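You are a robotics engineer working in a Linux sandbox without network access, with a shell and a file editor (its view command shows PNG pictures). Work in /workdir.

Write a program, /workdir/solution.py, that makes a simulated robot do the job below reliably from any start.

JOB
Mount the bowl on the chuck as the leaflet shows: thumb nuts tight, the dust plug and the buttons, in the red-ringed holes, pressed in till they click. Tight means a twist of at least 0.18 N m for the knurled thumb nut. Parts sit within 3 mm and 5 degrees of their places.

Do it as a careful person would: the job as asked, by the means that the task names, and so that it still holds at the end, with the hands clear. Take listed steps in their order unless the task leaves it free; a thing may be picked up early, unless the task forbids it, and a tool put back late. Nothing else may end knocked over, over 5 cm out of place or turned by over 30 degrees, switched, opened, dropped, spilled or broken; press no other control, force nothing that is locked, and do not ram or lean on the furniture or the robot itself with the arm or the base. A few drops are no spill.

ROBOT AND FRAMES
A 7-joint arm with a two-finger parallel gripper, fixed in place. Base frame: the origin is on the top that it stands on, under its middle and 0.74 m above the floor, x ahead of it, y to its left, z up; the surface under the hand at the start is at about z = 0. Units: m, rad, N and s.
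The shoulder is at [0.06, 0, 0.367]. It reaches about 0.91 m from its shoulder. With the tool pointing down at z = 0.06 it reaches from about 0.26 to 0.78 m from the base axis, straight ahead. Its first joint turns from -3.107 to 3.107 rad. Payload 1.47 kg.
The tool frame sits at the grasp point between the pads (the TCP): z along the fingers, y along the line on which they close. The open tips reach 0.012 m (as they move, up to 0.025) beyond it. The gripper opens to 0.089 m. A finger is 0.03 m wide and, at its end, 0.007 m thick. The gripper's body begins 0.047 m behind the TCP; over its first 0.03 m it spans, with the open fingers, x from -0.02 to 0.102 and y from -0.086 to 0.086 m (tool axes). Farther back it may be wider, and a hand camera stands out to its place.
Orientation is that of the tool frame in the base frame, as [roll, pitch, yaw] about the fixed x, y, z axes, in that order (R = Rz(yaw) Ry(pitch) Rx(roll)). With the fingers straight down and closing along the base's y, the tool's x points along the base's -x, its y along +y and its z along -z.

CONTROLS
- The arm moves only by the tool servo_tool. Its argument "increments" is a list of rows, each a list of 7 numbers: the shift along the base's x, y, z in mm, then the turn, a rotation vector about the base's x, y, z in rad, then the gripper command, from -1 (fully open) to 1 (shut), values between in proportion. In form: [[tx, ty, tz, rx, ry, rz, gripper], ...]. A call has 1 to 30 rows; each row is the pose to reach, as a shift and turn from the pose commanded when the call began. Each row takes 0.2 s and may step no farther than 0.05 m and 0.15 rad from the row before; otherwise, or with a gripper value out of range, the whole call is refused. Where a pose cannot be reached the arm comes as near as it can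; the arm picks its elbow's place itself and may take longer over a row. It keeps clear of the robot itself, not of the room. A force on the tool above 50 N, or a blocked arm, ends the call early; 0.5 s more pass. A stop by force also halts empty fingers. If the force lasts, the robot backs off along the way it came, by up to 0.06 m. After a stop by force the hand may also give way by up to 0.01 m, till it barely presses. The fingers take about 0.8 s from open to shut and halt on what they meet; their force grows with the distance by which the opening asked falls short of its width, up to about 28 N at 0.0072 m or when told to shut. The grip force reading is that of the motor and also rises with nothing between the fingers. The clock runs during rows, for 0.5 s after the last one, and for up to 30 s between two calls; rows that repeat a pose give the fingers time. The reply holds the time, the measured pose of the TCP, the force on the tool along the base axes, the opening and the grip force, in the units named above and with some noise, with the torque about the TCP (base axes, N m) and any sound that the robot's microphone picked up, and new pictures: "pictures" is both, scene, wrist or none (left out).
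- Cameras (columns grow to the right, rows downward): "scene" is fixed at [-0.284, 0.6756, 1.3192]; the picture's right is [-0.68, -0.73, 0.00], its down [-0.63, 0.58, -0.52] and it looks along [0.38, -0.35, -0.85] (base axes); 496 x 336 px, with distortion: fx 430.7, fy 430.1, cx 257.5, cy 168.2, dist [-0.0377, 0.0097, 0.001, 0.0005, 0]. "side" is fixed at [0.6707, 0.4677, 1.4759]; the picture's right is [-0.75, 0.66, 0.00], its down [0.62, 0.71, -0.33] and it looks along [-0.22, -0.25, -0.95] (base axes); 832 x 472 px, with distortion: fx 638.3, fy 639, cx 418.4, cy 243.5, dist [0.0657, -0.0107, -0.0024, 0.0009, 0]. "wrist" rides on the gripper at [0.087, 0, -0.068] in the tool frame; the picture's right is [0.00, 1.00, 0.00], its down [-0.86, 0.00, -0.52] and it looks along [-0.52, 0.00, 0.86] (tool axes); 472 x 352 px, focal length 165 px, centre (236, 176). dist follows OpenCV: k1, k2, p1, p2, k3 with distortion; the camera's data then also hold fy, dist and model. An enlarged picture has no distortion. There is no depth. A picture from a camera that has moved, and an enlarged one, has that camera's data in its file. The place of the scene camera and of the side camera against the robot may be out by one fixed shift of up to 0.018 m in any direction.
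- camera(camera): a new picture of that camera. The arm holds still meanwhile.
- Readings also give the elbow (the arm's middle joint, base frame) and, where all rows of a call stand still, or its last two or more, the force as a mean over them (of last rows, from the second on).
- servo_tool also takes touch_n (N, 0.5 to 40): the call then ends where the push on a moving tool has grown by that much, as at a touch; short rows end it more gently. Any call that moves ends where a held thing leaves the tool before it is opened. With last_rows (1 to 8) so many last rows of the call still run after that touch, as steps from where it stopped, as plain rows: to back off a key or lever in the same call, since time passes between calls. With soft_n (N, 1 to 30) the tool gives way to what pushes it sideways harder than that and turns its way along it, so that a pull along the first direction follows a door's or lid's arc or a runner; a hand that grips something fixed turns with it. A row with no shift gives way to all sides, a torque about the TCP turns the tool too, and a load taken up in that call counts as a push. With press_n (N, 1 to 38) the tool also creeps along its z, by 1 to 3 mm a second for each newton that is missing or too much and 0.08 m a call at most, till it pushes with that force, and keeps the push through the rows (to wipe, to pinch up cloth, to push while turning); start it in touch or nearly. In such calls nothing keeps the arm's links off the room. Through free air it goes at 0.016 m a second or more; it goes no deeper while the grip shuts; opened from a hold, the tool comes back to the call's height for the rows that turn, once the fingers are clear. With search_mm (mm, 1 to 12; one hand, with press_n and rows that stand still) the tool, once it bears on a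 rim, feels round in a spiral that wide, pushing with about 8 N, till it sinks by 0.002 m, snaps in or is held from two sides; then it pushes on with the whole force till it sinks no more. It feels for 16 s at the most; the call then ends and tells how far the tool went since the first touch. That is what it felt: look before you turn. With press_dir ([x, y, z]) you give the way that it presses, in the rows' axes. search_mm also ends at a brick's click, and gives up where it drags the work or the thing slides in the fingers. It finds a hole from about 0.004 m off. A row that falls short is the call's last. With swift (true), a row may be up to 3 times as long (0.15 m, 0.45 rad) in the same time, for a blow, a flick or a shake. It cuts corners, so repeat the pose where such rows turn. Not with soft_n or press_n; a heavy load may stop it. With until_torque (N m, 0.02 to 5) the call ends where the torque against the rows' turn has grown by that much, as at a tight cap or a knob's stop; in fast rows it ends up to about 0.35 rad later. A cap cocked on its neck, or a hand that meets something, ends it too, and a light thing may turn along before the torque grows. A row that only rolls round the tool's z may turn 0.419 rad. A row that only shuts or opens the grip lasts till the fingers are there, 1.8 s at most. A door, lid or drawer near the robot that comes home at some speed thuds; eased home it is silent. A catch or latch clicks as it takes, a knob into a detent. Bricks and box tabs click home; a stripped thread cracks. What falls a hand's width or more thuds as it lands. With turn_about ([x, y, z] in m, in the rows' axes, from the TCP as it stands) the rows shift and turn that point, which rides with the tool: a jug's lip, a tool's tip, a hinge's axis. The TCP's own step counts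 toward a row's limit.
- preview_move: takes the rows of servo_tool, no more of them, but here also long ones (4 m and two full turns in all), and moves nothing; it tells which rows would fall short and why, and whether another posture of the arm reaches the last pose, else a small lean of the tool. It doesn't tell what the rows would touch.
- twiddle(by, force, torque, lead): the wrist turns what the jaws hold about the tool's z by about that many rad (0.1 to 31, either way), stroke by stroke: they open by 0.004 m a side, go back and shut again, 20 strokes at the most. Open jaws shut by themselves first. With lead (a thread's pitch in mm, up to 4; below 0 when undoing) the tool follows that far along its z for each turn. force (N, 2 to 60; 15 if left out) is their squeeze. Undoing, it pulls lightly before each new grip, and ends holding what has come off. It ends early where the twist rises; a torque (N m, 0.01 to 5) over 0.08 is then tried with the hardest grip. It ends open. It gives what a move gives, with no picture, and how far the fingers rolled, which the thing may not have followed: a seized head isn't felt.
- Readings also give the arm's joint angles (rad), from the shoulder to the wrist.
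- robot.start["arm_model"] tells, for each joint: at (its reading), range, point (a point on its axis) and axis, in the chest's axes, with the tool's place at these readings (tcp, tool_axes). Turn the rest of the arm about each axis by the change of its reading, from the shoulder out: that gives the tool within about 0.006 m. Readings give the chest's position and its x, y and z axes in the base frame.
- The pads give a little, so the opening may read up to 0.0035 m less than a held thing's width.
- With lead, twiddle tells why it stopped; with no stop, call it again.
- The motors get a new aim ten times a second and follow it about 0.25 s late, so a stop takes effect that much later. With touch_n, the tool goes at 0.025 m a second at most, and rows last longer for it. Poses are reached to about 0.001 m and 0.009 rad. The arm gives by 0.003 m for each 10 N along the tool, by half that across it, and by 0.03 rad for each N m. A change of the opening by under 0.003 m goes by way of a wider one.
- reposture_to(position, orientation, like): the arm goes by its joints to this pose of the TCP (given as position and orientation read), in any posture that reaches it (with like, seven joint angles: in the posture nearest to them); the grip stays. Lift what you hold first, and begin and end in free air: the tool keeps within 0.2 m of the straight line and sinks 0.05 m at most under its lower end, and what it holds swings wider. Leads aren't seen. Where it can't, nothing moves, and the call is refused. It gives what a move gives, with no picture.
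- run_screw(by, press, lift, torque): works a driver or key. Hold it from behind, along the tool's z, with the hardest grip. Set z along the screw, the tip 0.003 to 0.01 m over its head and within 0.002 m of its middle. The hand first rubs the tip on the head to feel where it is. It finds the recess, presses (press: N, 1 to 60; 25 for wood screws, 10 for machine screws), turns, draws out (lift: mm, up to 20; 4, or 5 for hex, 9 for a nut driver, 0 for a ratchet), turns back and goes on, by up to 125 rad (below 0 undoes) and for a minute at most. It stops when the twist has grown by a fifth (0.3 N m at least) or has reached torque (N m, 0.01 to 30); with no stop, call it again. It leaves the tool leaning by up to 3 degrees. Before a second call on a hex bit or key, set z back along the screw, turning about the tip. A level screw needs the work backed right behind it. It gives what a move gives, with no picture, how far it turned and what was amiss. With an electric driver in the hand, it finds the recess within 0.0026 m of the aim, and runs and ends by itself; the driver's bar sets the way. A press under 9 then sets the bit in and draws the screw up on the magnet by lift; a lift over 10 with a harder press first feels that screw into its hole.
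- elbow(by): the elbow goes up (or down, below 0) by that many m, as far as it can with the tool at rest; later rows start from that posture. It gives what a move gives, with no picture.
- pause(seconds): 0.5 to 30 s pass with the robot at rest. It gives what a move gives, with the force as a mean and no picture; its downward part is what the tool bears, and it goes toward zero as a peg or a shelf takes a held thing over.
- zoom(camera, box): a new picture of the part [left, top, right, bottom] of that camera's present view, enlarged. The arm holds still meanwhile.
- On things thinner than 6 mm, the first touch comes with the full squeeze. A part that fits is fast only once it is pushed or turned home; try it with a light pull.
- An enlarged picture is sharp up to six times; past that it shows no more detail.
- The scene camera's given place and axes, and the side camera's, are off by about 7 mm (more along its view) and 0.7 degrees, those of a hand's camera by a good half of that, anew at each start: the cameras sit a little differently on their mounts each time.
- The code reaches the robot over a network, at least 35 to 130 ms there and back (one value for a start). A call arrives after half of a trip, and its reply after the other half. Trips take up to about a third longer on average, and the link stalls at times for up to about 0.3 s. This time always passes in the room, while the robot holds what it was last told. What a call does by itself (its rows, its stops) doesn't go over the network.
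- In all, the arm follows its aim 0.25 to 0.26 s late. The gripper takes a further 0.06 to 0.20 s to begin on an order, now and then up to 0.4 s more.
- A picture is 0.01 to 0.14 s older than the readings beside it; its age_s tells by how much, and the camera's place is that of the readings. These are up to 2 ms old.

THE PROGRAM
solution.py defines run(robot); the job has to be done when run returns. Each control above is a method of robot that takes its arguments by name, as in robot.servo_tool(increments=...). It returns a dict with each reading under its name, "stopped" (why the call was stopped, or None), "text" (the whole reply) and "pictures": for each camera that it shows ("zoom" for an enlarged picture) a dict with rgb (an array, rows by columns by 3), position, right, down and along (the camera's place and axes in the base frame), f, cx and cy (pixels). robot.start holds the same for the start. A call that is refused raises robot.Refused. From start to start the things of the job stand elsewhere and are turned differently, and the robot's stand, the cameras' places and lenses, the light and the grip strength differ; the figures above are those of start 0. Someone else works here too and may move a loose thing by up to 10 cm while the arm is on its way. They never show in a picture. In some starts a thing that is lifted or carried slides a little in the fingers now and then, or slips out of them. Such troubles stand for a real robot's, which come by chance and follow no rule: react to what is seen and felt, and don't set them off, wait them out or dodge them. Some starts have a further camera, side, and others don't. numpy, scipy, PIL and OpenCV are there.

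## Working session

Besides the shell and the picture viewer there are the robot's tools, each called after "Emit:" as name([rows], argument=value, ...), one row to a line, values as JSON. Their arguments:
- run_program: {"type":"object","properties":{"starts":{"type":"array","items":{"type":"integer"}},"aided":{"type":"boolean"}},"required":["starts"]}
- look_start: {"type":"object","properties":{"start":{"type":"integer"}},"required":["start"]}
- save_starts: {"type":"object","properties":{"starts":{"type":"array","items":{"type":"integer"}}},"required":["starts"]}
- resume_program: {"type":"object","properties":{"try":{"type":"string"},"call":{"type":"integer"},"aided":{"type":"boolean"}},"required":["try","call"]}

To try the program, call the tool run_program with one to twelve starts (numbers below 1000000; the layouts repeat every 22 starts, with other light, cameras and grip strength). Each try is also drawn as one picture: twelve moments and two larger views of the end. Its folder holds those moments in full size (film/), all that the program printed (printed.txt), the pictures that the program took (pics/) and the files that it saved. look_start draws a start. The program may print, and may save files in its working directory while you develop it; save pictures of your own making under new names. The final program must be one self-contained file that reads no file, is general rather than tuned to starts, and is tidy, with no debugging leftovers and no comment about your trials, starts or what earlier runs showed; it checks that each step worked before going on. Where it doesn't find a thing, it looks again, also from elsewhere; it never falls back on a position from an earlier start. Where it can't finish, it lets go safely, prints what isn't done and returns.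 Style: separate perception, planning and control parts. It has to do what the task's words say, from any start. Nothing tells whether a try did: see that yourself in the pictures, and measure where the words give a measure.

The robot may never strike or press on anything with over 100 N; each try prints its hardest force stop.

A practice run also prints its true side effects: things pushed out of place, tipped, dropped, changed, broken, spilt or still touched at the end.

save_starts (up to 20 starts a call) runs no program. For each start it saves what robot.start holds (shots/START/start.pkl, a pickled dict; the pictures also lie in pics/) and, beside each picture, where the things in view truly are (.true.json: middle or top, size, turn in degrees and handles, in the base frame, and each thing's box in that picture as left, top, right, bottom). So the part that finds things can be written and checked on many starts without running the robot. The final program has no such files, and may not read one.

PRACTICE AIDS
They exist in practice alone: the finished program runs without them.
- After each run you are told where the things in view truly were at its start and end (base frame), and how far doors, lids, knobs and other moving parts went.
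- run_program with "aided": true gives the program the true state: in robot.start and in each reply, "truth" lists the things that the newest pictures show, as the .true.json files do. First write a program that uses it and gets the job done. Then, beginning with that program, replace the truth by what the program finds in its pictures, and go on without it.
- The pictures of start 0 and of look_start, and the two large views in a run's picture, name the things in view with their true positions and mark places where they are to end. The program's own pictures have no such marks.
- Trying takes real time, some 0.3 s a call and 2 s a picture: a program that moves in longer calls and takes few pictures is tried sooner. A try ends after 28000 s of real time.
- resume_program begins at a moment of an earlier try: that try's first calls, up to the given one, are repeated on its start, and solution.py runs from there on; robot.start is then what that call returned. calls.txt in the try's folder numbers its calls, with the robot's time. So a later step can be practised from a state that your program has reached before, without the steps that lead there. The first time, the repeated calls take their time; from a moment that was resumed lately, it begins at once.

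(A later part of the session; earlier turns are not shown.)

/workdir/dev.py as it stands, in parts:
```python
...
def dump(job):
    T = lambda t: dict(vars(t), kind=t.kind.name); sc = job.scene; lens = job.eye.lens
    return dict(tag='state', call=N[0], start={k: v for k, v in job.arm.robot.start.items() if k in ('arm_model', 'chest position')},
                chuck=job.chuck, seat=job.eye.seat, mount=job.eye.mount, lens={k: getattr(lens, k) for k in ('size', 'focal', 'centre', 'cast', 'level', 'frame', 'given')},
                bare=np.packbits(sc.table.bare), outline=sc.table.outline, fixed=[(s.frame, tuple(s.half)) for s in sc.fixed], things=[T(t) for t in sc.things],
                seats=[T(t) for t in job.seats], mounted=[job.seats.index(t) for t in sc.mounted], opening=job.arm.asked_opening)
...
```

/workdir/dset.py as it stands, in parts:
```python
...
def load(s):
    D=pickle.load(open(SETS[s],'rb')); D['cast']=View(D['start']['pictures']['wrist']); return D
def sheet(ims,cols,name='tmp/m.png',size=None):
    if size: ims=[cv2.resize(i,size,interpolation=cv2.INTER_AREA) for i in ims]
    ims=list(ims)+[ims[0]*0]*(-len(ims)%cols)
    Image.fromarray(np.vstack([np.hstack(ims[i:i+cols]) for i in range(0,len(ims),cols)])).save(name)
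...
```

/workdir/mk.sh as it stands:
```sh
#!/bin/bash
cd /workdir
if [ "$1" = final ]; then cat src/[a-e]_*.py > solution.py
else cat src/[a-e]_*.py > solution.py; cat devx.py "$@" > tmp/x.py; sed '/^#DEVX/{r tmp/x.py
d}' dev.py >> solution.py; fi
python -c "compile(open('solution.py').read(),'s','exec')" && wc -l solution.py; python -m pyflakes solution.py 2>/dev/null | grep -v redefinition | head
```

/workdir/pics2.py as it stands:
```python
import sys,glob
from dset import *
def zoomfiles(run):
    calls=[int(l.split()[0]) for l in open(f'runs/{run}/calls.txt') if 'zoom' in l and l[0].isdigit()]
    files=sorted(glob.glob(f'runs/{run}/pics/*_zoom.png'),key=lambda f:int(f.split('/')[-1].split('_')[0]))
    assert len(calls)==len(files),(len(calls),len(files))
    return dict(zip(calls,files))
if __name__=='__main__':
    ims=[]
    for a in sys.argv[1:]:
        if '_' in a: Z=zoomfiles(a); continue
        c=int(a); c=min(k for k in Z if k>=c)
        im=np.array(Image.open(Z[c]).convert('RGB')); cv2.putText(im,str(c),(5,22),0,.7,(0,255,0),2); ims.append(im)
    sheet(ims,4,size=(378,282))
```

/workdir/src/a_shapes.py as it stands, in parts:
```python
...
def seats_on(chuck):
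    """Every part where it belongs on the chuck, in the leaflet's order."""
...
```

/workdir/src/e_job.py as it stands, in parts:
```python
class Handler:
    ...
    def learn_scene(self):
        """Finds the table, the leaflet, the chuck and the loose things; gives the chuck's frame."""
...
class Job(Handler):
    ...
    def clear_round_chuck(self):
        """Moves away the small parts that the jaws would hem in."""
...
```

```bash
cd /workdir && cat src/c_plan.py src/c_plan2.py
```

```text
# =============================================================================
# Planning: postures, clearances, routes and grasps
# =============================================================================

class Chain:
    """Forward and inverse kinematics of the arm, for many postures at once."""

    ROLL_JOINTS = [0, 2, 4, 6]

    def __init__(self, start):
        model, chest = start["arm_model"], np.array(start["chest position"])
        self.low, self.high = np.array(model["range"]).T
        self._describe(np.array(model["axis"]), np.array(model["point"]) + chest)
        tool = shift(*(model["tcp"] + chest))
        tool[:3, :3] = Rotation.from_matrix(np.array(model["tool_axes"]).T).as_matrix()
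        upright = self.links(-np.array([model["at"]]))[0]
        self._describe(np.einsum("jab,jb->ja", upright[:, :3, :3], self.axes),
                       np.array([apply(link, point) for link, point in zip(upright, self.points)]))
        self.tool = upright[-1] @ tool

    def _describe(self, axes, points):
        self.axes, self.points = axes / np.linalg.norm(axes, axis=1, keepdims=True), points
        self.cross = np.cross(np.eye(3), self.axes[:, None])

    def links(self, postures):
        """The motion of each link away from the upright posture: (postures, 7, 4, 4)."""
        angle = postures[:, :, None, None]
        turn = np.eye(3) + np.sin(angle) * self.cross + (1 - np.cos(angle)) * (self.cross @ self.cross)
        motion = np.zeros((len(postures), 7, 4, 4))
        motion[..., :3, :3], motion[..., 3, 3] = turn, 1
        motion[..., :3, 3] = self.points - np.einsum("njab,jb->nja", turn, self.points)
        for joint in range(1, 7):
            motion[:, joint] = motion[:, joint - 1] @ motion[:, joint]
        return motion

    def tool_poses(self, postures):
        return self.links(np.atleast_2d(postures))[:, -1] @ self.tool

    def solve(self, goals, seeds):
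        """The postures next to the seeds that reach the goal poses, and which of them do."""
        postures = np.array(seeds, float)
        goals = np.broadcast_to(goals, (len(postures), 4, 4))
        busy = np.arange(len(postures))
        for _ in range(45):
            links = self.links(postures[busy])
            tool = links[:, -1] @ self.tool
            turn = Rotation.from_matrix(goals[busy, :3, :3] @ tool[:, :3, :3].transpose(0, 2, 1))
            error = np.hstack([goals[busy, :3, 3] - tool[:, :3, 3], 0.3 * turn.as_rotvec()])
            axes = np.einsum("njab,jb->nja", links[..., :3, :3], self.axes)
            points = np.einsum("njab,jb->nja", links[..., :3, :3], self.points) + links[..., :3, 3]
            jacobian = np.concatenate([np.cross(axes, tool[:, None, :3, 3] - points), 0.3 * axes], -1)
            gram = jacobian.transpose(0, 2, 1) @ jacobian + 2e-4 * np.eye(6)
            step = (jacobian @ np.linalg.solve(gram, error[..., None]))[..., 0]
            postures[busy] += step / np.maximum(1, np.abs(step).max(1, keepdims=True) / 0.5)
            busy = busy[np.abs(error).max(1) > 2e-4]
            if not len(busy):
                break
        reached = np.ones(len(postures), bool)
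        reached[busy] = False
        return postures, reached

    def room_to_limits(self, postures):
        return np.minimum(postures - self.low, self.high - postures).min(-1)

    def postures_for(self, goals, unusual):
        """Postures within the joint ranges that reach the goals, and the goal of each.

        The usual posture has the elbow over the line to the hand and the wrist not turned over."""
        each = 48 if unusual else 1
        owners = np.repeat(np.arange(len(goals)), each)
        goals = np.asarray(goals)[owners]
        wrist = (goals[:, :2, 3] - 0.25 * goals[:, :2, 2] - ARM_FOOT).T
        lean = 2.2 * (np.linalg.norm(wrist, axis=0) - 0.4)
        seeds = np.zeros((len(goals), 7))
        seeds[:, 0], seeds[:, 1], seeds[:, 3], seeds[:, 5] = bearing(wrist), lean, 2 - np.maximum(lean, 0), 1
        if unusual:
            seeds += np.random.default_rng(0).uniform(-1, 1, seeds.shape) * (1.6, 1.0, 1.5, 0.5, 3.1, 0, 0)
            seeds[:, 5] = np.cos(seeds[:, 4])
        offset = self.tool_poses(seeds)[:, :3, :3].transpose(0, 2, 1) @ goals[:, :3, :3]
        seeds[:, 6] = np.arctan2(offset[:, 1, 0] - offset[:, 0, 1], offset[:, 0, 0] + offset[:, 1, 1])
        postures, reached = self.solve(goals, seeds)
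        postures[:, self.ROLL_JOINTS] = wrap(postures[:, self.ROLL_JOINTS])
        keep = reached & (self.room_to_limits(postures) > 0.06) & (np.abs(postures[:, 2]) < 2)
        return postures[keep], owners[keep]


def carried(tools, balls):
    """The centres of balls that ride on the tool, for each of its poses."""
    return balls[:, :3] @ tools[:, :3, :3].transpose(0, 2, 1) + tools[:, None, :3, 3]


def lowest(tools, balls):
    return (carried(tools, balls)[..., 2] - balls[:, 3]).min(1)


class Space:
    """The solids of the room, and the room that they leave to the hand and the arm."""

    FAR = 0.03
    SHYNESS = 0.012               # the robot keeps this far from its own column

    def __init__(self, chain, solids, walls):
        self.chain, self.solids, self.walls = chain, solids, walls
        self.links = ARM_BALLS[:, 0].astype(int)

    def _gaps(self, centres, radii, solids):
        """Per row of balls, the least distance to the solids and the walls, up to FAR."""
        gaps = np.full(len(centres), self.FAR)
        middle = centres.mean(1)
        extent = (np.sqrt(((centres - middle[:, None]) ** 2) @ np.ones(3)) + radii).max(1) + self.FAR
        bottom = (centres[..., 2] - radii).min(1) - self.FAR
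        for solid in solids:
            near = np.nonzero((solid.distance(middle) < extent) & (solid.top > bottom))[0]
            if len(near):
                gaps[near] = np.minimum(gaps[near], (solid.distance(centres[near]) - radii).min(1))
        for normal, offset in self.walls:
            gaps = np.minimum(gaps, (offset - centres[..., :2] @ normal - radii).min(1))
        return gaps

    def hand_gaps(self, tools, balls):
        """Clearance of balls that ride on the tool from all but the table."""
        return self._gaps(carried(tools, balls), balls[:, 3], self.solids + STAND)

    def headroom(self, points):
        """The mean room that a hand has over these points, at the level of the stand's plate and of the jaws."""
        lifted = points * (1, 1, 0) + 0.09 * UP
        return np.min([solid.distance(lifted) for solid in self.solids + STAND], 0).clip(max=0.06).mean()

    def arm_gaps(self, postures, balls):
        """Clearance of the arm's links from the room, the stand and the arm itself."""
        links = self.chain.links(postures)
        motion, radii = links[:, self.links], ARM_BALLS[:, 4]
        centres = np.einsum("nkab,kb->nka", motion[..., :3, :3], ARM_BALLS[:, 1:4]) + motion[..., :3, 3]
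        moving, inner, outer = self.links >= 1, self.links <= 1, self.links >= 4
        gaps = self._gaps(centres[:, moving], radii[moving] + 0.01, self.solids)
        gaps = np.minimum(gaps, self._gaps(centres[:, moving], radii[moving], STAND[:3] + STAND[4:]))
        gaps = np.minimum(gaps, (centres[..., 2] - radii).min(1) - 0.005)
        tools, coarse = links[:, -1] @ self.chain.tool, balls[balls[:, 3] > 0]
        ends, sizes = np.concatenate([centres[:, outer], carried(tools, coarse)], 1), np.r_[radii[outer], coarse[:, 3]]
        gaps = np.minimum(gaps, self._gaps(ends, sizes + self.SHYNESS, STAND[3:4]))
        apart = np.linalg.norm(ends[:, :, None] - centres[:, None, inner], axis=-1)
        return np.minimum(gaps, (apart - sizes[:, None] - radii[inner]).min((1, 2)))

    def gaps(self, postures, balls):
        """Clearance of the whole robot, with what it holds."""
        tools = self.chain.tool_poses(postures)
        return np.min([self.hand_gaps(tools, balls), lowest(tools, balls), self.arm_gaps(postures, balls)], 0)


class Router:
    """Finds a way through joint space that keeps the robot clear and the hand low."""

    MARGIN = 0.022
    CEILING = 0.5
    LEVERS = np.array([0.6, 0.6, 0.45, 0.5, 0.3, 0.3, 0.13])

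    def __init__(self, space, balls, start, goal):
        self.space, self.chain, self.balls = space, space.chain, balls
        self.ends = np.array([start, goal])
        self.end_gaps = space.gaps(self.ends, balls)

    @classmethod
    def length(cls, first, second):
        return np.linalg.norm((first - second) * cls.LEVERS, axis=-1)

    def is_free(self, first, second):
        """Whether the straight way keeps the margin, which may shrink to that of the route's ends."""
        postures = np.linspace(first, second, int(self.length(first, second) / 0.015) + 2)
        if self.chain.tool_poses(postures)[1:-1, 2, 3].max(initial=0) > self.CEILING:
            return False
        asked = self.end_gaps - 0.002 + 0.1 * self.length(postures[:, None], self.ends)
        asked = np.minimum(self.MARGIN, asked.min(1))
        return all((self.space.gaps(postures[part], self.balls) >= asked[part]).all()
                   for part in (slice(None, None, -5), slice(None)))

    def find(self):
        """The postures to pass, the goal last; None where there is no way."""
        start, goal = self.ends
        if self.is_free(start, goal):
            return self._split([start, goal])
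        drawn_in = [np.array([end[0], -0.45, 0, 2.5, 0, np.pi - 2.05, end[6]]) for end in self.ends]
        for middle, level in itertools.product(([], drawn_in), (0.16, 0.22, 0.3, 0.37)):
            tools = self.chain.tool_poses(self.ends)
            tools[:, 2, 3] = np.maximum(tools[:, 2, 3], level)
            raised, reached = self.chain.solve(tools, self.ends)
            usable = reached & (self.chain.room_to_limits(raised) > 0.02)
            first, last = np.where(usable[:, None], raised, self.ends)
            route = [start, first, *middle, last, goal]
            if all(self.is_free(*leg) for leg in zip(route, route[1:])):
                return self._split(self._shorten(route))
        route = self._grow_trees()
        return route and self._split(self._shorten(route))

    def _shorten(self, route):
        if len(route) <= 2:
            return route
        ahead = next((i for i in range(len(route) - 1, 1, -1) if self.is_free(route[0], route[i])), 1)
        return [route[0]] + self._shorten(route[ahead:])

    def _split(self, route):
        """The route after its start, in legs on which the tool keeps near the straight line."""
        stops = []
        for first, second in zip(route, route[1:]):
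            way = self.chain.tool_poses(np.linspace(first, second, 9))[:, :3, 3]
            stray = np.linalg.norm(way - np.linspace(way[0], way[-1], 9), axis=1).max()
            if stray > 0.12 or way[:, 2].min() < min(way[0, 2], way[-1, 2]) - 0.03:
                stops += self._split([first, (first + second) / 2, second])
            else:
                stops.append(second)
        return stops

    def _grow_trees(self):
        """Grows random trees from both ends till they meet."""
        random = np.random.default_rng(0)
        trees = [[[end]] for end in self.ends]
        for attempt in range(700):
            own, other = trees[attempt % 2], trees[1 - attempt % 2]
            aim = self.ends[0] + random.random() * (self.ends[1] - self.ends[0])
            aim = aim + random.normal(0, 0.3 + attempt / 700, 7)
            aim = np.clip(aim, self.chain.low + 0.06, self.chain.high - 0.06)
            branch = min(own, key=lambda path: self.length(path[-1], aim))
            aim = branch[-1] + (aim - branch[-1]) * min(1, 0.25 / self.length(branch[-1], aim))
            if self.is_free(branch[-1], aim):
                own.append(branch + [aim])
                meeting = min(other, key=lambda path: self.length(path[-1], aim))
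                if self.is_free(aim, meeting[-1]):
                    route = own[-1] + meeting[::-1]
                    return route if attempt % 2 == 0 else route[::-1]
        return None


TIP_CLEARANCE = 0.0025
ALL_ROUND = np.radians(np.arange(0, 360, 15))
TILTS = (-0.7, -0.5, -0.3, 0, 0.25, 0.5, 0.7, 0.9, 1.05, 1.15)
TONGUE_SITE = shift(0.0415 - JAW_AT)
WING_WIDTH = 0.061
WING_SITES = [shift(0.0905 - JAW_AT, y) @ spin(turn) for y in (-0.033, 0.033) for turn in (np.pi / 2, -np.pi / 2)]


@dataclass(eq=False)
class Hold:
    """A way to hold a part: the tool's pose in the part's frame, and what the part can do from there."""

    kind: Kind
    tool: np.ndarray
    width: float
    cost: float
    ends: str = "seated"          # or the stance in which it is put back on the table
    hangs: bool = False           # it has tipped in the fingers, by a quarter turn at the most

    def overhang(self):
        """The level vector from the fingertips to the part's far end, in the part's frame."""
        along = np.cross(self.tool[:3, 1], UP)
        reaches = (np.vstack(self.kind.pieces) - (self.tool @ PINCH)[:3, 3]) @ along
        return along * reaches[np.abs(reaches).argmax()]

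    def balls(self):
        """Balls that cover the shut hand and the part, in the tool frame."""
        points = np.vstack([piece[::4 if self.kind.is_round else 1] for piece in self.kind.pieces])
        points = np.vstack([points, (points + np.roll(points, 2, 0)) / 2])
        if self.hangs:
            points = np.vstack([points, points * 0.5 - np.linalg.norm(self.overhang()) * UP])
        points = apply(np.linalg.inv(self.tool), points)
        return np.vstack([hand_balls(self.width), np.c_[points, np.full(len(points), 0.0005)]])


def holding_pose(kind, width, lean, rests):
    """The tool's pose in a part's frame, as deep as leaves the fingertips clear of what the part rests on.

    Rests, the present one first, count in quarter turns from upright: 1 and -1 are lying, 2 is inverted."""
    turned, tip = tool_down(0, lean), tip_reach(width)
    corners = apply(turned, [(-PAD_HALF_WIDTH, 0, tip), (PAD_HALF_WIDTH, 0, tip)])
    tilt = wrap(lean - rests[0] * np.pi / 2)
    pinch = apply(turned, (-0.008 * np.clip(tilt / 0.6, -1, 1) * kind.is_round, 0, tip - 0.008))
    x, z = -pinch[0], kind.waist - pinch[2]
    if 0 in rests:
        z = (TIP_CLEARANCE if any(rests) else kind.tips_at) - corners[:, 2].min()
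    if 2 in rests:
        z = kind.height - TIP_CLEARANCE - corners[:, 2].max()
    for side in {1, -1} & set(rests):
        x = side * (kind.radius - TIP_CLEARANCE - (side * corners[:, 0]).max())
    return shift(x, 0, z) @ turned


def holds_to_mount(kind):
    """Holds on an upright part with which it can go to its seat. A jaw is held by its tongue."""
    sites = [(TONGUE_SITE, 0), (TONGUE_SITE @ spin(np.pi), 1.5)] if kind is JAW else [(shift(), 0)]
    return [Hold(kind, site @ holding_pose(kind, kind.width, lean, [0]), kind.width, cost + 2 * abs(lean))
            for site, cost in sites for lean in kind.leans]


def holds_to_turn(kind, stance):
    """Holds with which a fallen part can be put down a quarter turn nearer to upright."""
< truncated lines 296-342 >
... ways at the goal
    drags: bool = False           # the fingertips press on the part's top and take it along
    posture: np.ndarray = None    # at the first pose

    @property
    def goal(self):
        return self.poses[len(self.poses) // 2]


def aimed_at(target, heading, tilt, ray, distance):
    """The tool's pose at which its camera sees the target so far off, `ray` away from the fingers' direction."""
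    sight = distance * np.array([-np.sin(ray), 0, np.cos(ray)])
    return shift(*target) @ tool_down(heading, tilt) @ shift(*-(CAMERA_ON_TOOL + sight))


class Planner:
    """Chooses viewpoints, holds and ways that keep the robot clear of the scene."""

    FLOOR = 0.075                 # routes stay above this, as loose things may have been moved
    HOVER, HOVER_ON_CHUCK = 0.10, 0.145
    SHOVE = 0.035

    def __init__(self, chain, scene):
        self.chain, self.scene = chain, scene
        self.spoilt = []          # goals at which something went wrong

    def space(self, without=None, floor=False):
        solids = self.scene.solids(without) + [cylinder(shift(), 1.5, 0, self.FLOOR)] * floor
        return Space(self.chain, solids, self.scene.table.walls())

    def route(self, start, goal, balls):
        return Router(self.space(floor=True), balls, start, goal).find()

    def followable(self, ways, posture, balls, without=None):
        """The ways that the arm can follow, each with a posture to begin in; the best first."""
        if not ways:
            return []
        space = self.space(without)
        ways = sorted((replace(way, cost=way.cost + self._doubt(way)) for way in ways), key=lambda way: way.cost)
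        poses = np.array([way.poses for way in ways])
        usual, unusual = self.chain.postures_for(poses[:, 0], False), self.chain.postures_for(poses[:40, 0], True)
        near, reached = self.chain.solve(poses[:40, 0], np.tile(posture, (len(poses[:40]), 1)))
        firsts = np.vstack([usual[0], unusual[0], near[reached]])
        owners = np.concatenate([usual[1], unusual[1], np.nonzero(reached)[0]])
        if not len(firsts):
            return []
        postures, gaps, room = firsts, np.inf, np.inf
        for step in range(poses.shape[1]):
            postures, reached = self.chain.solve(poses[owners, step], postures)
            gaps = np.minimum(gaps, np.where(reached, space.arm_gaps(postures, balls), -1))
            room = np.minimum(room, np.minimum(self.chain.room_to_limits(postures), postures[:, 3] - 0.45))
        costs = np.array([way.cost for way in ways])[owners] + 0.6 * Router.length(firsts, posture)
        costs += 50 * np.maximum(0.025 - gaps, 0) + 4 * np.maximum(0.3 - room, 0)
        costs += 0.5 * np.abs(firsts[:, 2]) + 0.3 * np.abs(firsts[:, 4])
        costs += 2 * np.maximum(np.abs(firsts[:, 6]) - 1.2, 0) * np.array([way.rolls for way in ways])[owners]
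        order = [index for index in np.argsort(costs) if gaps[index] > 0.003 and room[index] > 0.06]
        return [replace(ways[owners[index]], cost=costs[index], posture=firsts[index]) for index in order]

    def _doubt(self, way):
        """The added cost of a way for its likeness to those that went wrong."""
        gaps = [np.linalg.norm(pose_gap(way.goal, goal), axis=1) for goal in self.spoilt]
        return sum(4 * max(1 - move / 0.03 - turn / 0.8, 0) for move, turn in gaps)

    def viewpoints(self, target, distance, posture, without=None, like=-UP, unlike=()):
        """Poses from which the hand camera sees a point, in a direction near to one and far from others."""
        choices = np.array(list(itertools.product(np.radians(np.arange(0, 360, 24)), (-0.45, 0, 0.35, 0.7, 1.0),
                                                  (0.03, 0.5), distance + np.array([0, 0.08, 0.2]))))
        tools = np.array([aimed_at(target, *choice) for choice in choices])
        _, tilts, _, distances = choices.T
        sights = (target - (tools @ np.r_[CAMERA_ON_TOOL, 1])[:, :3]) / distances[:, None]
        costs = 5 * (distances - distance) + 0.3 * np.abs(tilts)
        costs += np.arccos(np.clip(sights @ like, -1, 1)) * (3 if like[2] > -1 else 0.3 if unlike else 1.5)
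        for other in unlike:
            costs += 6 * np.maximum(0.55 - np.arccos(np.clip(sights @ other, -1, 1)), 0)
        along = np.linspace(0.02, distance, 20)
        lines = target - along[:, None] * sights[:, None]
        beside = np.min([solid.distance(lines) for solid in self.scene.solids(without) + STAND], (0, 2))
        costs += 150 * np.maximum(0.02 - beside, 0)
        balls = hand_balls(FULL_OPENING)
        gaps = self.space(floor=True).hand_gaps(tools, balls)
        ways = [Way(tool[None], cost) for tool, cost, gap, free in zip(tools, costs, gaps, beside)
                if gap > 0.015 and free > 0]
        return self.followable(ways, posture, balls)

    def _legs(self, space, goals, balls, sidesteps, height):
        """For each goal, the roomiest way up to free air by one of the sidesteps.

        Gives the ways' poses, their room at the goal and at their tightest, and their costs."""
        options = []
        for sidestep in sidesteps:
            near, hover = goals.copy(), goals.copy()
            near[:, :3, 3] += sidestep
            hover[:, :3, 3] = near[:, :3, 3] + np.maximum(height - lowest(near, balls), 0.005)[:, None] * UP
            passed = np.concatenate([np.linspace(goals, near, 7), np.linspace(near, hover, 6)[1:]])
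            gaps = space.hand_gaps(passed.reshape(-1, 4, 4), balls).reshape(len(passed), -1)
            costs = 200 * np.maximum(0.012 - gaps.min(0), 0) + 10 * np.linalg.norm((near - goals)[:, :2, 3], axis=1)
            options.append((np.stack([goals, near, hover], 1), gaps[0], gaps.min(0), costs))
        best = np.argmin([costs for *_, costs in options], 0), np.arange(len(goals))
        return [np.array(column)[best] for column in zip(*options)]

    def _ways(self, thing, hold, purpose):
        """The ways to a part's place with this hold: to "take" it, to "leave" it there, or to "seat" it."""
        space = self.space(thing)
        turns = [0] if not thing.kind.is_round else [0, np.pi] if thing.stance == "lying" else ALL_ROUND
        goals = np.array([thing.frame @ spin(turn) @ hold.tool for turn in turns])
        hand = hand_balls(hold.width + 0.007)
        goals = goals[(space.hand_gaps(goals, hand) > 0.001) & (lowest(goals, hand[hand[:, 3] > 0]) > 0.003)
                      & (goals[:, 2, 2] < -0.2)]
        if not len(goals):
            return []
        outward = np.r_[polar(1, bearing(thing.spot[:2, 3])), 0.3]
        backs = (0.04, 0.08, 0.12) if thing.perched else (0.04, 0.08) if purpose == "take" else ()
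        height = self.HOVER_ON_CHUCK if purpose == "seat" or thing.perched else self.HOVER
        loaded, at_goal, tightest, loaded_costs = self._legs(
            space, goals, hold.balls(), [0.04 * UP] + [back * outward for back in backs], height)
        can_carry = tightest > np.minimum(at_goal, 0.002) - 0.001
        if purpose == "seat" or thing.perched:
            loaded_costs, can_carry = 0, True
        ways = {}
        for spare, narrow in ((0.016, 0.0), (0.007, 0.7)):
            opening = hold.width + spare
            empty, _, tightest, costs = self._legs(
                space, goals, hand_balls(opening), [0.04 * UP] + [-back * goals[:, :3, 2] for back in backs], height)
            costs += hold.cost + narrow + 0.3 * loaded_costs
            inward, away = (loaded, empty) if purpose != "take" else (empty, empty if thing.perched else loaded)
            for index in np.nonzero((tightest > 0.001) & can_carry)[0]:
                if index not in ways or costs[index] < ways[index].cost:
                    ways[index] = Way(np.concatenate([inward[index, :0:-1], away[index]]), costs[index], hold,
                                      opening, thing, rolls=purpose == "seat" and thing.kind is NUT)
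        return list(ways.values())

    def _best_ways(self, things, holds, purpose, posture):
        ways = [way for thing in things for hold in holds for way in self._ways(thing, hold, purpose)]
        return self.followable(ways, posture, hand_balls(holds[0].width + 0.016), things[0]) if ways else []

    def free_spots(self, thing):
        """Places in easy reach with much room round them, the best first and well apart."""
        points = self.scene.table.points[::4, ::4].reshape(-1, 3)
        radius = np.linalg.norm(points[:, :2] - ARM_FOOT, axis=1)
        usable = (self.scene.table.inside(points) > 0.12) & (radius > 0.3) & (radius < 0.68)
        points, radius = points[usable], radius[usable]
        room = np.min([solid.distance(points + 0.01 * UP) for solid in self.scene.solids(thing) + STAND], 0)
        room -= thing.kind.radius
        costs = 30 * np.maximum(0.09 - room, 0) + 4 * np.abs(radius - 0.45)
        costs += np.linalg.norm(points - thing.spot[:3, 3], axis=1) + 10 * (room < 0.02)
        costs += 3 * (np.linalg.norm(points - thing.spot[:3, 3], axis=1) < 0.03) * (thing.failures > 0)
        spots = []
        for _ in range(4):
            spots.append(points[costs.argmin()])
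            costs[np.linalg.norm(points - spots[-1], axis=1) < 0.09] = np.inf
        return spots

    def put_down(self, thing, hold, posture):
        """Ways to put a held part on a free spot of the table, if possible so that it is easy to go on from there."""
        turns = [0] if hold.kind.is_round and hold.ends != "lying" else np.radians(np.arange(-125, 126, 25))
        next_holds = holds_to_turn(hold.kind, hold.ends) or holds_to_mount(hold.kind)[:1]
        for choosy, spot in itertools.product((True, False), self.free_spots(thing)):
            outward = shift(*spot) @ spin(bearing(spot[:2] - ARM_FOOT))
            places = [Thing(hold.kind, outward @ spin(turn), hold.ends) for turn in turns]
            if choosy:
                easy = {way.thing for way in self._best_ways(places, next_holds, "take", posture) if way.cost < 3}
                places = [place for place in places if place in easy]
            ways = self._best_ways(places, [hold], "leave", posture)
            if ways:
                return ways
        return []

    def seat(self, seat, holds, posture):
        return self._best_ways([seat], [hold for hold in holds if not hold.hangs], "seat", posture)

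    def presses(self, seat, posture):
        """Ways to press on the top of a mounted part with the shut fingertips, flat if that can be."""
        space, balls, ways = self.space(seat), hand_balls(0), []
        for lean in seat.kind.leans:
            tips = tool_down(0, lean) @ shift(np.sign(lean) * PAD_HALF_WIDTH, 0, -tip_reach(0))
            goals = np.array([seat.frame @ shift(z=seat.kind.height) @ spin(turn) @ tips for turn in ALL_ROUND])
            legs, _, tightest, costs = self._legs(space, goals, balls, [0.02 * UP], self.HOVER_ON_CHUCK)
            ways += [Way(leg[[2, 0, 2]], cost + 15 * abs(lean), opening=0.0)
                     for leg, gap, cost in zip(legs, tightest, costs) if gap > 0.003]
        return self.followable(ways, posture, balls, seat)

    def take(self, thing, seat, posture):
        """Ways to take a part: straight to its seat if that is easy, else to stand better on the table."""
        if thing.perched:
            return self._best_ways([thing], holds_to_fetch(thing.kind), "take", posture)
        holds = holds_to_turn(thing.kind, thing.stance)
        if seat is not None and thing.stance == "upright":
            costs = {}
            for way in self.seat(seat, holds_to_mount(thing.kind), posture):
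                costs.setdefault(way.hold, way.cost)
            holds = [replace(hold, cost=cost - min(costs.values())) for hold, cost in costs.items()]
        ways = self._best_ways([thing], holds, "take", posture)
        if not ways or (ways[0].cost > 5 and not thing.moves):
            ways += self._best_ways([thing], holds_to_move(thing.kind, thing.stance), "take", posture)
        return sorted(ways, key=lambda way: way.cost)

    def _strokes(self, thing, course):
        """Where the shut fingertips may begin to move a part along the course's x: behind it, or on a jaw's top."""
        behind = apply(np.linalg.inv(course), np.vstack(thing.pieces()))[:, 0].min() - 0.013
        touches = [(apply(course, (behind, aside, TIP_CLEARANCE)), (-np.pi / 2, np.pi / 2), 40 * abs(aside), False)
                   for aside in (0, -0.007, 0.007, -0.013, 0.013)]
        touches += [(apply(thing.frame, (0.025, y, JAW.height + 0.001)), ALL_ROUND[::3], 0.5 + 10 * abs(y), True)
                    for y in (0, -0.04, 0.04) if thing.kind is JAW]
        for point, turns, cost, drags in touches:
            for turn, tilt in itertools.product(turns, (0, 0.3, 0.6, 0.9)):
                tool = tool_down(bearing(course[:, 0]) + turn, tilt)
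                tips = apply(tool, (0, 0, tip_reach(0))) - PAD_HALF_WIDTH * np.sin(tilt) * UP
                start = shift(*point - tips) @ tool
                yield Way(np.array([start, shift(*(self.SHOVE + 0.005) * course[:3, 0]) @ start]), cost + 0.5 * tilt,
                          opening=0.0, drags=drags)

    def shoves(self, thing, posture):
        """Ways to move a hemmed-in part toward more room with the shut fingertips."""
        space, balls, points = self.space(thing), hand_balls(0), np.vstack(thing.pieces())
        part = np.c_[points[::3], np.zeros(len(points[::3]))]
        ways, headroom = [], space.headroom(points)
        for heading in ALL_ROUND:
            course = shift(*thing.middle[:2]) @ spin(heading)
            stroke = self.SHOVE * course[:3, 0]
            room = space.hand_gaps(np.array([shift(*share * stroke) for share in np.linspace(0, 1, 6)]), part)
            gain = space.headroom(points + stroke) - headroom
            if (room.min() > min(room[0], 0.001) - 0.001 and gain > -0.002
                    and self.scene.table.inside(thing.middle + stroke) > 0.04):
                ways += [replace(way, cost=way.cost + 100 * (Space.FAR - room[-1]) - 150 * gain)
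                         for way in self._strokes(thing, course)]
        strokes = np.array([np.linspace(*way.poses, 6) for way in ways]).reshape(-1, 4, 4)
        ways = [way for way, gaps in zip(ways, space.hand_gaps(strokes, balls).reshape(-1, 6)) if gaps.min() > 0.0015]
        if not ways:
            return []
        ways = sorted(ways, key=lambda way: way.cost)[:400]
        ends = np.array([way.poses for way in ways]).reshape(-1, 4, 4)
        legs, _, tightest, costs = self._legs(space, ends, balls, [0.04 * UP, -0.06 * ends[:, :3, 2]], self.HOVER)
        return self.followable([
            replace(way, poses=np.concatenate([inward[::-1], away]), cost=way.cost + 0.3 * cost.sum())
            for way, (inward, away), gaps, cost in zip(
                ways, legs.reshape(-1, 2, 3, 4, 4), tightest.reshape(-1, 2), costs.reshape(-1, 2))
            if gaps.min() > 0.001], posture, balls, thing)
```

```bash
cd /workdir && python - <<'E'
rows=[l.split() for l in open('runs/052_start130/calls.txt') if l[0].isdigit()]
s=''
ab={'preview_move':'p','reposture_to':'R','servo_tool':'s','twiddle':'T','zoom':'z'}
for i in range(640,len(rows),60):
    print(rows[i][0], rows[i][1], ''.join(ab.get(r[3],'?') for r in rows[i:i+60]))
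E
cat > t70.py <<'E'
import sys,glob,json
from dset import *
from pics2 import zoomfiles
run=sys.argv[1]; P=np.array([float(x) for x in sys.argv[2].split(',')]); lo,hi=int(sys.argv[3]),int(sys.argv[4])
Z=zoomfiles(run); out=[]
for c,f in Z.items():
    if not lo<=c<=hi: continue
    d=json.load(open(f.replace('.png','.json')))
    r=P-np.array(d['position']); z=r@np.array(d['along'])
    if z<.02: continue
    u=d['f']*(r@np.array(d['right']))/z+d['cx']; v=d['f']*(r@np.array(d['down']))/z+d['cy']
    im=np.array(Image.open(f).convert('RGB'))
    if 10<u<im.shape[1]-10 and 10<v<im.shape[0]-10:
        h=max(int(d['f']*.07/z),10); im=cv2.copyMakeBorder(im,h,h,h,h,0)[int(v):int(v)+2*h,int(u):int(u)+2*h]
        im=cv2.resize(im,(200,200)); cv2.putText(im,str(c),(5,22),0,.6,(0,255,0),2); out.append(im)
print(len(out))
step=max(1,int(np.ceil(len(out)/42)))
sheet(out[::step],7,size=(200,200))
E
python t70.py 052_start130 0.183,-0.136,0.009 0 1300
```

```text
641 1617.6 sssRszzRRzzsRpzsssssRRpsssssszsRpsssRRszzRzzsRRpzsssssRszRzz
701 1719.3 RRzzsRpzsssssRRpsssssszsRpsssRszzRzzsRRpzsssssRRpssssszsRRps
761 1821.4 ssRRszzRzzsRRpzsssssRRRRpssssssRRRRszzRRzzsRpzsssssRRRRpssss
821 1920.2 sszsRpsssRRszzRzzsRRRpsssssRszRzzRzzsRRRpsssssRszRzzRzzsRRRp
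881 2021.8 sssssRRszRzzRzzsRRRpsssssRszRzzRzzsRRRpsssssRszRzzRzzsRRRpss
941 2130.1 sssRszRzzRzzsRRRpsssssRszRzzRzzsRRRpsssssRszRRzRzRRRzzRzzRzz
1001 2229.7 RzzRzzRzzRzzRzzRzzRzzRRzzRRRRzRRRzRzRRRzRzRzRzRzRzRzRzRzRzRz
1061 2307.3 RzRzRzRzRzzRzzRzzRzzRzzRzzRzzRzzRzzRzzRRRRzzRRRzRRzRzRzRzRzR
1121 2387.4 zRzRzRzRzRzRzRzRzRzRzRzzRzzsRRRpsssssRszRzzRzzsRRRpsssssRszR
1181 2484.3 zzRzzsRRRpsssssRszRzzRzzsRRRpsssssRszRzzRzzsRRRpsssssRszRzzR
1241 2589.6 zzsRRRpsssssRszRzzRzzsRRRpsssssRszRzzRzzsRRRpsssssRszs
196
```

View /workdir/tmp/m.png

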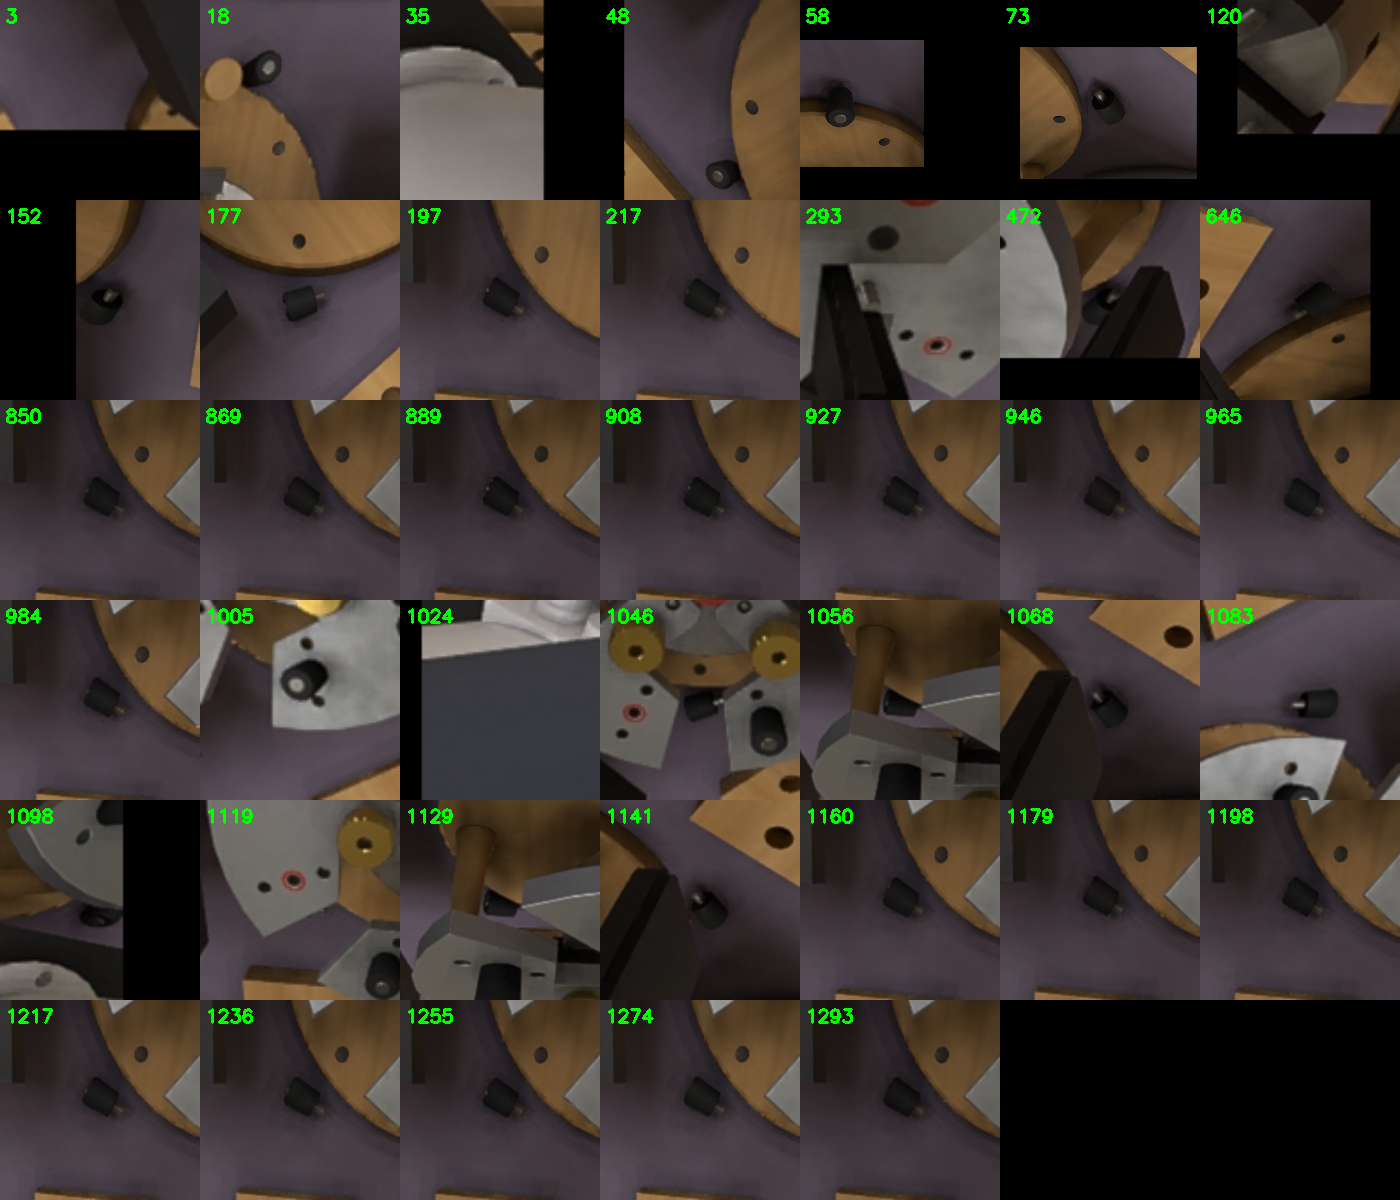

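```bash
cd /workdir && cat devx.py; python - <<'E'
rows=[l.split() for l in open('runs/052_start130/calls.txt') if l[0].isdigit()]
ab={'preview_move':'p','reposture_to':'R','servo_tool':'s','twiddle':'T','zoom':'z'}
for i in range(0,300,50):
    print(rows[i][0], rows[i][1], ''.join(ab.get(r[3],'?') for r in rows[i:i+50]))
E
sed -n 50,105p src/c_plan2.py; cat src/d_arm.py
```

```text
def main(job): job.run()
def keep(tag, job, *more):
    DATA.append(dict(tag=tag, pic=CUR['pic'], tool=job.arm.tool.copy(), opening=job.arm.opening, cam=job.eye.mount @ job.eye.seat,
                     cast=job.eye.lens.cast, level=job.eye.lens.level, truth=CUR.get('truth'), call=N[0], more=more))
_slid = Handler.jaw_has_slid
def has_slid(self):
    k, before = self.hold.kind, self.hold.tool.copy(); r = _slid(self)
    keep('hand', self, k.name, before)
    if r:
        m, t = pose_gap(np.linalg.inv(before), np.linalg.inv(self.hold.tool)); log('   slid', k.name, np.round(m * 1e3, 1), 'pitch %.1f' % np.degrees(t[1]))
    return r
Handler.jaw_has_slid = has_slid
_sm = shows_mounted
def shows_mounted(view, seat):
    c = _sm(view, seat); keep('seat', CUR['job'], seat.kind.name, seat.frame)
    if not c: say('not seen', seat.kind.name)
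    return c
_rr = red_rings
def red_rings(view, jaw, leeway):
    r = _rr(view, jaw, leeway)
    if leeway < .005: log('   rings', [None if x is None else np.round(1e3 * (apply(np.linalg.inv(jaw), x) - h)[:2], 1) for x, h in zip(r, RED_HOLES)]); keep('rings', CUR['job'], jaw)
    return r
_pt = Job.press_top
def press_top(self, seat, force):
    e = _pt(self, seat, force); log('   top excess %.1f' % (e * 1e3), seat.kind.name, force); return e
Job.press_top = press_top
_ins = Job.insert
def insert(self, kind, goal):
    n = N[0]; ok = _ins(self, kind, goal); log('   insert', kind.name, ok, 'calls', N[0] - n, 'off', np.round(1e3 * (self.arm.tool - goal)[:3, 3], 1))
    if not ok: say('insert failed', kind.name)
    return ok
Job.insert = insert
_cu = Eye.close_up
def close_up(self, point, radius):
    v = _cu(self, point, radius); v.call = N[0]; v.rec = dict(pic=CUR['pic'], tool=self.arm.tool.copy(), opening=self.arm.opening, cam=self.mount @ self.seat, cast=self.lens.cast, level=self.lens.level, truth=CUR.get('truth'), call=N[0]); return v
Eye.close_up = close_up
_me = measure
def measure(views, guess, leeway, fine=True):
    t, m = _me(views, guess, leeway, fine)
    if fine:
        tr = [x for v in views for x in v.rec['truth'] or [] if np.linalg.norm(np.array(x['centre']) - t.middle) < .012]
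        log('   measured', t.stance, '%.2f' % m, 'head %.0f' % np.degrees(t.heading), 'true tilt %s err %s' % (tr[0]['tilt'], np.round(1e3 * (t.middle - tr[0]['centre']), 1)) if tr else '')
        if guess.kind.topples: DATA.append(dict(tag='measure', kind=guess.kind.name, guess=guess.spot, recs=[v.rec for v in views], true=tr[0] if tr else None, found=(t.stance, t.spot)))
    return t, m
1 2.6 RzzRzzRzzRzzRzzRzzRzzRzzRzzRzzRRRzzRRzRzRzRzRzRzRz
51 51.6 zRzzsRpzssssssRszRzzRzzsRRpsssssRRszRzzRzzRRzzRzzs
101 136.1 RpzsssssRpssssssRRszzRzzRzzRRzzRzzRzzRzzRzzRzzRRzz
151 212.6 RzzRRzzRRzzRzzsRRpsssssRRszRzzRzzsRRRpsssssRRszRzz
201 298.7 RzzsRRRpsssssRRszRzzRzzsRRpzsssssRpsssszsRpsssRszz
251 391.6 RzzsRpzssssszRRpzssssRszRzzRzzsRpzssssszRpzsssssRs
        z = kind.height - TIP_CLEARANCE - corners[:, 2].max()
    for side in {1, -1} & set(rests):
        x = side * (kind.radius - TIP_CLEARANCE - (side * corners[:, 0]).max())
    return shift(x, 0, z) @ turned


def holds_to_mount(kind):
    """Holds on an upright part with which it can go to its seat. A jaw is held by its tongue."""
    sites = [(TONGUE_SITE, 0), (TONGUE_SITE @ spin(np.pi), 1.5)] if kind is JAW else [(shift(), 0)]
    return [Hold(kind, site @ holding_pose(kind, kind.width, lean, [0]), kind.width, cost + 2 * abs(lean))
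            for site, cost in sites for lean in kind.leans]


def holds_to_turn(kind, stance):
    """Holds with which a fallen part can be put down a quarter turn nearer to upright."""
    if stance == "upright":
        return []
    ends, steep, flat = ("upright", [1, 0], [-1, 0]) if stance == "lying" else ("lying", [2, 1], [2, -1])
    return [Hold(kind, holding_pose(kind, kind.width, tilt + rest * np.pi / 2, rests), kind.width, cost, ends)
            for tilt in (-0.4, -0.47) for rests, rest, cost in ((steep, steep[0], 0), (flat, flat[1], 1.5))]


def holds_to_move(kind, stance):
    """Holds with which a part can be put elsewhere on the table as it stands."""
    if kind is JAW:
        grips = [(site, kind.width, cost + 4) for site, cost in ((TONGUE_SITE, 0), (TONGUE_SITE @ spin(np.pi), 0.5))]
        grips += [(site, WING_WIDTH, 5) for site in WING_SITES]
        return [Hold(kind, site @ holding_pose(kind, width, tilt, [0]), width, cost + 6 * tilt ** 2, stance)
                for site, width, cost in grips for tilt in (*JAW.leans, 0.5, -0.5, 0.7, -0.7, 0.9)
                if width == kind.width or abs(tilt) < 0.6]
    holds = []
    for rest in {"upright": [0], "lying": [1, -1], "inverted": [2]}[stance]:
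        for tilt in TILTS:
            tool = holding_pose(kind, kind.width, tilt + rest * np.pi / 2, [rest])
            offsets = (0, 0.008, -0.008) if abs(tilt) < 0.4 else (0, -0.005 * np.sign(tilt))
            holds += [Hold(kind, tool @ shift(off * np.cos(tilt), 0, off * np.sin(tilt)), kind.width,
                           4 + abs(tilt) + 60 * abs(off), stance) for off in (offsets if kind.topples else [0])]
    if stance == "lying":
        middle = apply(kind.rest(stance), (0, 0, kind.height / 2))
        endwise = shift(middle[0], 0, tip_reach(kind.height) + TIP_CLEARANCE) @ tool_down(np.pi / 2)
        holds.append(Hold(kind, np.linalg.inv(kind.rest(stance)) @ endwise, kind.height, 6, stance))
    return holds


def holds_to_fetch(kind):
    """Wide holds on the middle of a perched part, however it lies."""
    width, sunk = max(kind.width, kind.height), shift(z=kind.waist - 0.007 - kind.tips_at)
    return [Hold(kind, shift(-back * np.sign(tilt), 0, up) @ sunk @ holding_pose(kind, width, tilt, [0]), width,
                 abs(tilt) + 200 * (up + back), "upright")
            for tilt in TILTS for back, up in ((0, 0), (0, 0.004), (0.005, 0.002))]


@dataclass(eq=False)
class Way:
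    """Poses that the tool passes in straight lines: in from free air, to the goal in the middle, and out again."""



# =============================================================================
# Control: the arm's motions, the hand camera, and the steps of the job
# =============================================================================

class Setback(Exception):
    """A step went wrong in a way that calls for a new look and another try."""


class NoHold(Setback):
    """A part cannot be grasped the way it lies."""


class Stuck(Exception):
    """The job cannot go on."""


class Arm:
    """The robot's controls in terms of tool poses and gripper openings.

    `tool` is the measured pose, and `aim` the commanded one, from which the rows of a call count."""

    def __init__(self, robot):
        self.robot = robot
        self.chain = Chain(robot.start)
        self.asked_opening = FULL_OPENING
        self.clicks = 0
        self.note(robot.start)
        self.aim = self.tool

    def note(self, reply):
        self.tool = pose(reply["position"], Rotation.from_euler("xyz", reply["orientation"]).as_rotvec())
        self.posture = np.array(reply["joint angles"])
        self.opening, self.force = reply["grip_width"], np.linalg.norm(reply["force"])
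        self.clicks += any(sound in str(reply.get("heard")) for sound in ("snap", "click"))
        return reply

    def _arrived(self, reply, goal):
        """Notes the reply to a move, and tells whether the tool got to its goal."""
        self.note(reply)
        miss = np.linalg.norm(pose_gap(self.tool, goal)[0])
        fell_short = "out of reach" in reply["text"] and miss > 0.002
        self.aim = self.tool if reply["stopped"] or fell_short else goal
        return not reply["stopped"] and miss < 0.006

    def _rows(self, tools):
        command = float(np.clip(1 - 2 * self.asked_opening / FULL_OPENING, -1, 1))
        gaps = [pose_gap(self.aim, tool) for tool in tools]
        return [[*map(float, 1000 * move), *map(float, turn), command] for move, turn in gaps]

    def _servo(self, tools, **options):
        return self.robot.servo_tool(increments=self._rows(tools), **options)

    def can_pass(self, tools):
        """Asks the robot whether it can pass these poses, which differ by shifts alone."""
        legs = [np.linspace(first, second, 6)[1:] for first, second in zip([self.aim, *tools], tools)]
        return "would fall short" not in self.robot.preview_move(increments=self._rows(np.concatenate(legs)))["text"]

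    def move(self, goal, step=0.03, **options):
        """Moves the tool in a straight line; tells whether it got there without being stopped."""
        start, (move, turn) = self.aim, pose_gap(self.aim, goal)
        count = int(max(np.linalg.norm(move) / step, np.linalg.norm(turn) / 0.12)) + 1
        tools = [pose(start[:3, 3] + share * move, share * turn) @ shift(*-start[:3, 3]) @ start
                 for share in np.arange(1, count + 1) / count]
        calls = [tools[first:first + 30] for first in range(0, count, 30)]
        return all(self._arrived(self._servo(rows, **options), rows[-1]) for rows in calls)

    def rise_to(self, height, step=0.01):
        return self.tool[2, 3] > height or self.move(shift(z=height - self.tool[2, 3]) @ self.aim, step)

    def swing(self, posture, halvings=3):
        """Goes to a posture by the joints, in shorter legs if need be; tells whether it got there."""
        tool = self.chain.tool_poses(posture)[0]
        angles = Rotation.from_matrix(tool[:3, :3]).as_euler("xyz")
        try:
            reply = self.robot.reposture_to(position=tool[:3, 3].tolist(), orientation=angles.tolist(),
                                            like=posture.tolist())
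        except self.robot.Refused:
            if not halvings:
                return self.move(tool)
            return all(self.swing(stop, halvings - 1) for stop in ((self.posture + posture) / 2, posture))
        return self._arrived(reply, tool)

    def open_to(self, opening):
        if opening != self.asked_opening:
            self.asked_opening = opening
            self.note(self._servo([self.aim] * (1 if opening else 2)))

    def shut(self):
        self.open_to(0.0)

    def holds(self, width):
        return width - 0.0045 < self.opening < width + 0.002

    def feel_for_hole(self, force, search_mm):
        """Feels round in a spiral till what the tool holds sinks, and presses that down."""
        self.note(self._servo([self.aim] * 5, press_n=force, press_dir=[0, 0, -1], search_mm=search_mm))
        self.aim = self.tool

    def twiddle(self, lead, torque):
        """Turns what is between the fingers clockwise for a while.

        Gives the number of turns, and the twist at which it would turn no farther:
        0 if it still turns, None if the arm gave up."""
        reply = self.note(self.robot.twiddle(by=31, lead=1000 * lead, torque=torque))
        self.aim, self.asked_opening = self.tool, self.opening
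        turns, stopped = reply.get("fingers rolled", 0) / (2 * np.pi), reply["stopped"]
        if not stopped:
            return turns, 0.0
        slipped_at = re.search(r"at about ([\d.]+) N m", stopped)
        return turns, float(slipped_at[1]) if slipped_at else torque if "torque" in stopped else None


class Eye:
    """The hand camera. Its pose is reckoned from the tool's, and corrected by its seat on the hand."""

    def __init__(self, robot, arm):
        self.robot, self.arm = robot, arm
        self.lens = View(robot.start["pictures"]["wrist"])
        self.mount = np.linalg.inv(arm.tool) @ self.lens.given
        self.seat = np.eye(4)

    def _take(self, centre, zoom):
        half = self.lens.size / 2 / zoom
        centre = np.clip(centre, half, self.lens.size - half)
        reply = self.robot.zoom(camera="wrist", box=np.r_[centre - half, centre + half].tolist())
        view = View(reply["pictures"]["zoom"], self.lens)
        view.given = self.arm.tool @ self.mount
        view.hand = [apply(self.arm.tool, piece) for piece in hand_pieces(self.arm.opening)]
        return self.corrected(view)

    def corrected(self, view):
        return view.place(view.given @ self.seat)

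    def halves(self):
        """The two halves of the view ahead of the fingers."""
        return [self._take((x, 0), 1.68) for x in (0, self.lens.size[0])]

    def close_up(self, point, radius):
        """A picture that just shows this much round a point."""
        frame = self.arm.tool @ self.mount @ self.seat
        distance = np.linalg.norm(point - frame[:3, 3])
        zoom = self.lens.size[1] / 2 / self.lens.focal[0] * distance / radius
        return self._take(self.lens.project(point, frame), np.clip(zoom, 1, 6))
```

```bash
cd /workdir && cat > tmp/r1.py <<'E'
def main(job):
    job.arm.asked_opening = job.arm.opening
    job.chuck = job.learn_scene(); job.seats = seats_on(job.chuck); DATA.append(dump(job))
    job.clear_round_chuck(); DATA.append(dump(job))
E
./mk.sh tmp/r1.py; sed -n 170,180p runs/052_start130/calls.txt
```

```text
2324 solution.py
170 243.8 s servo_tool
171 247.3 s servo_tool
172 249.1 s servo_tool
173 250.9 s servo_tool
174 252.4 s reposture_to
175 254.5 s reposture_to
176 256.5 s servo_tool
177 256.6 s zoom
178 258.6 s reposture_to
179 258.8 s zoom
180 258.9 s zoom
```

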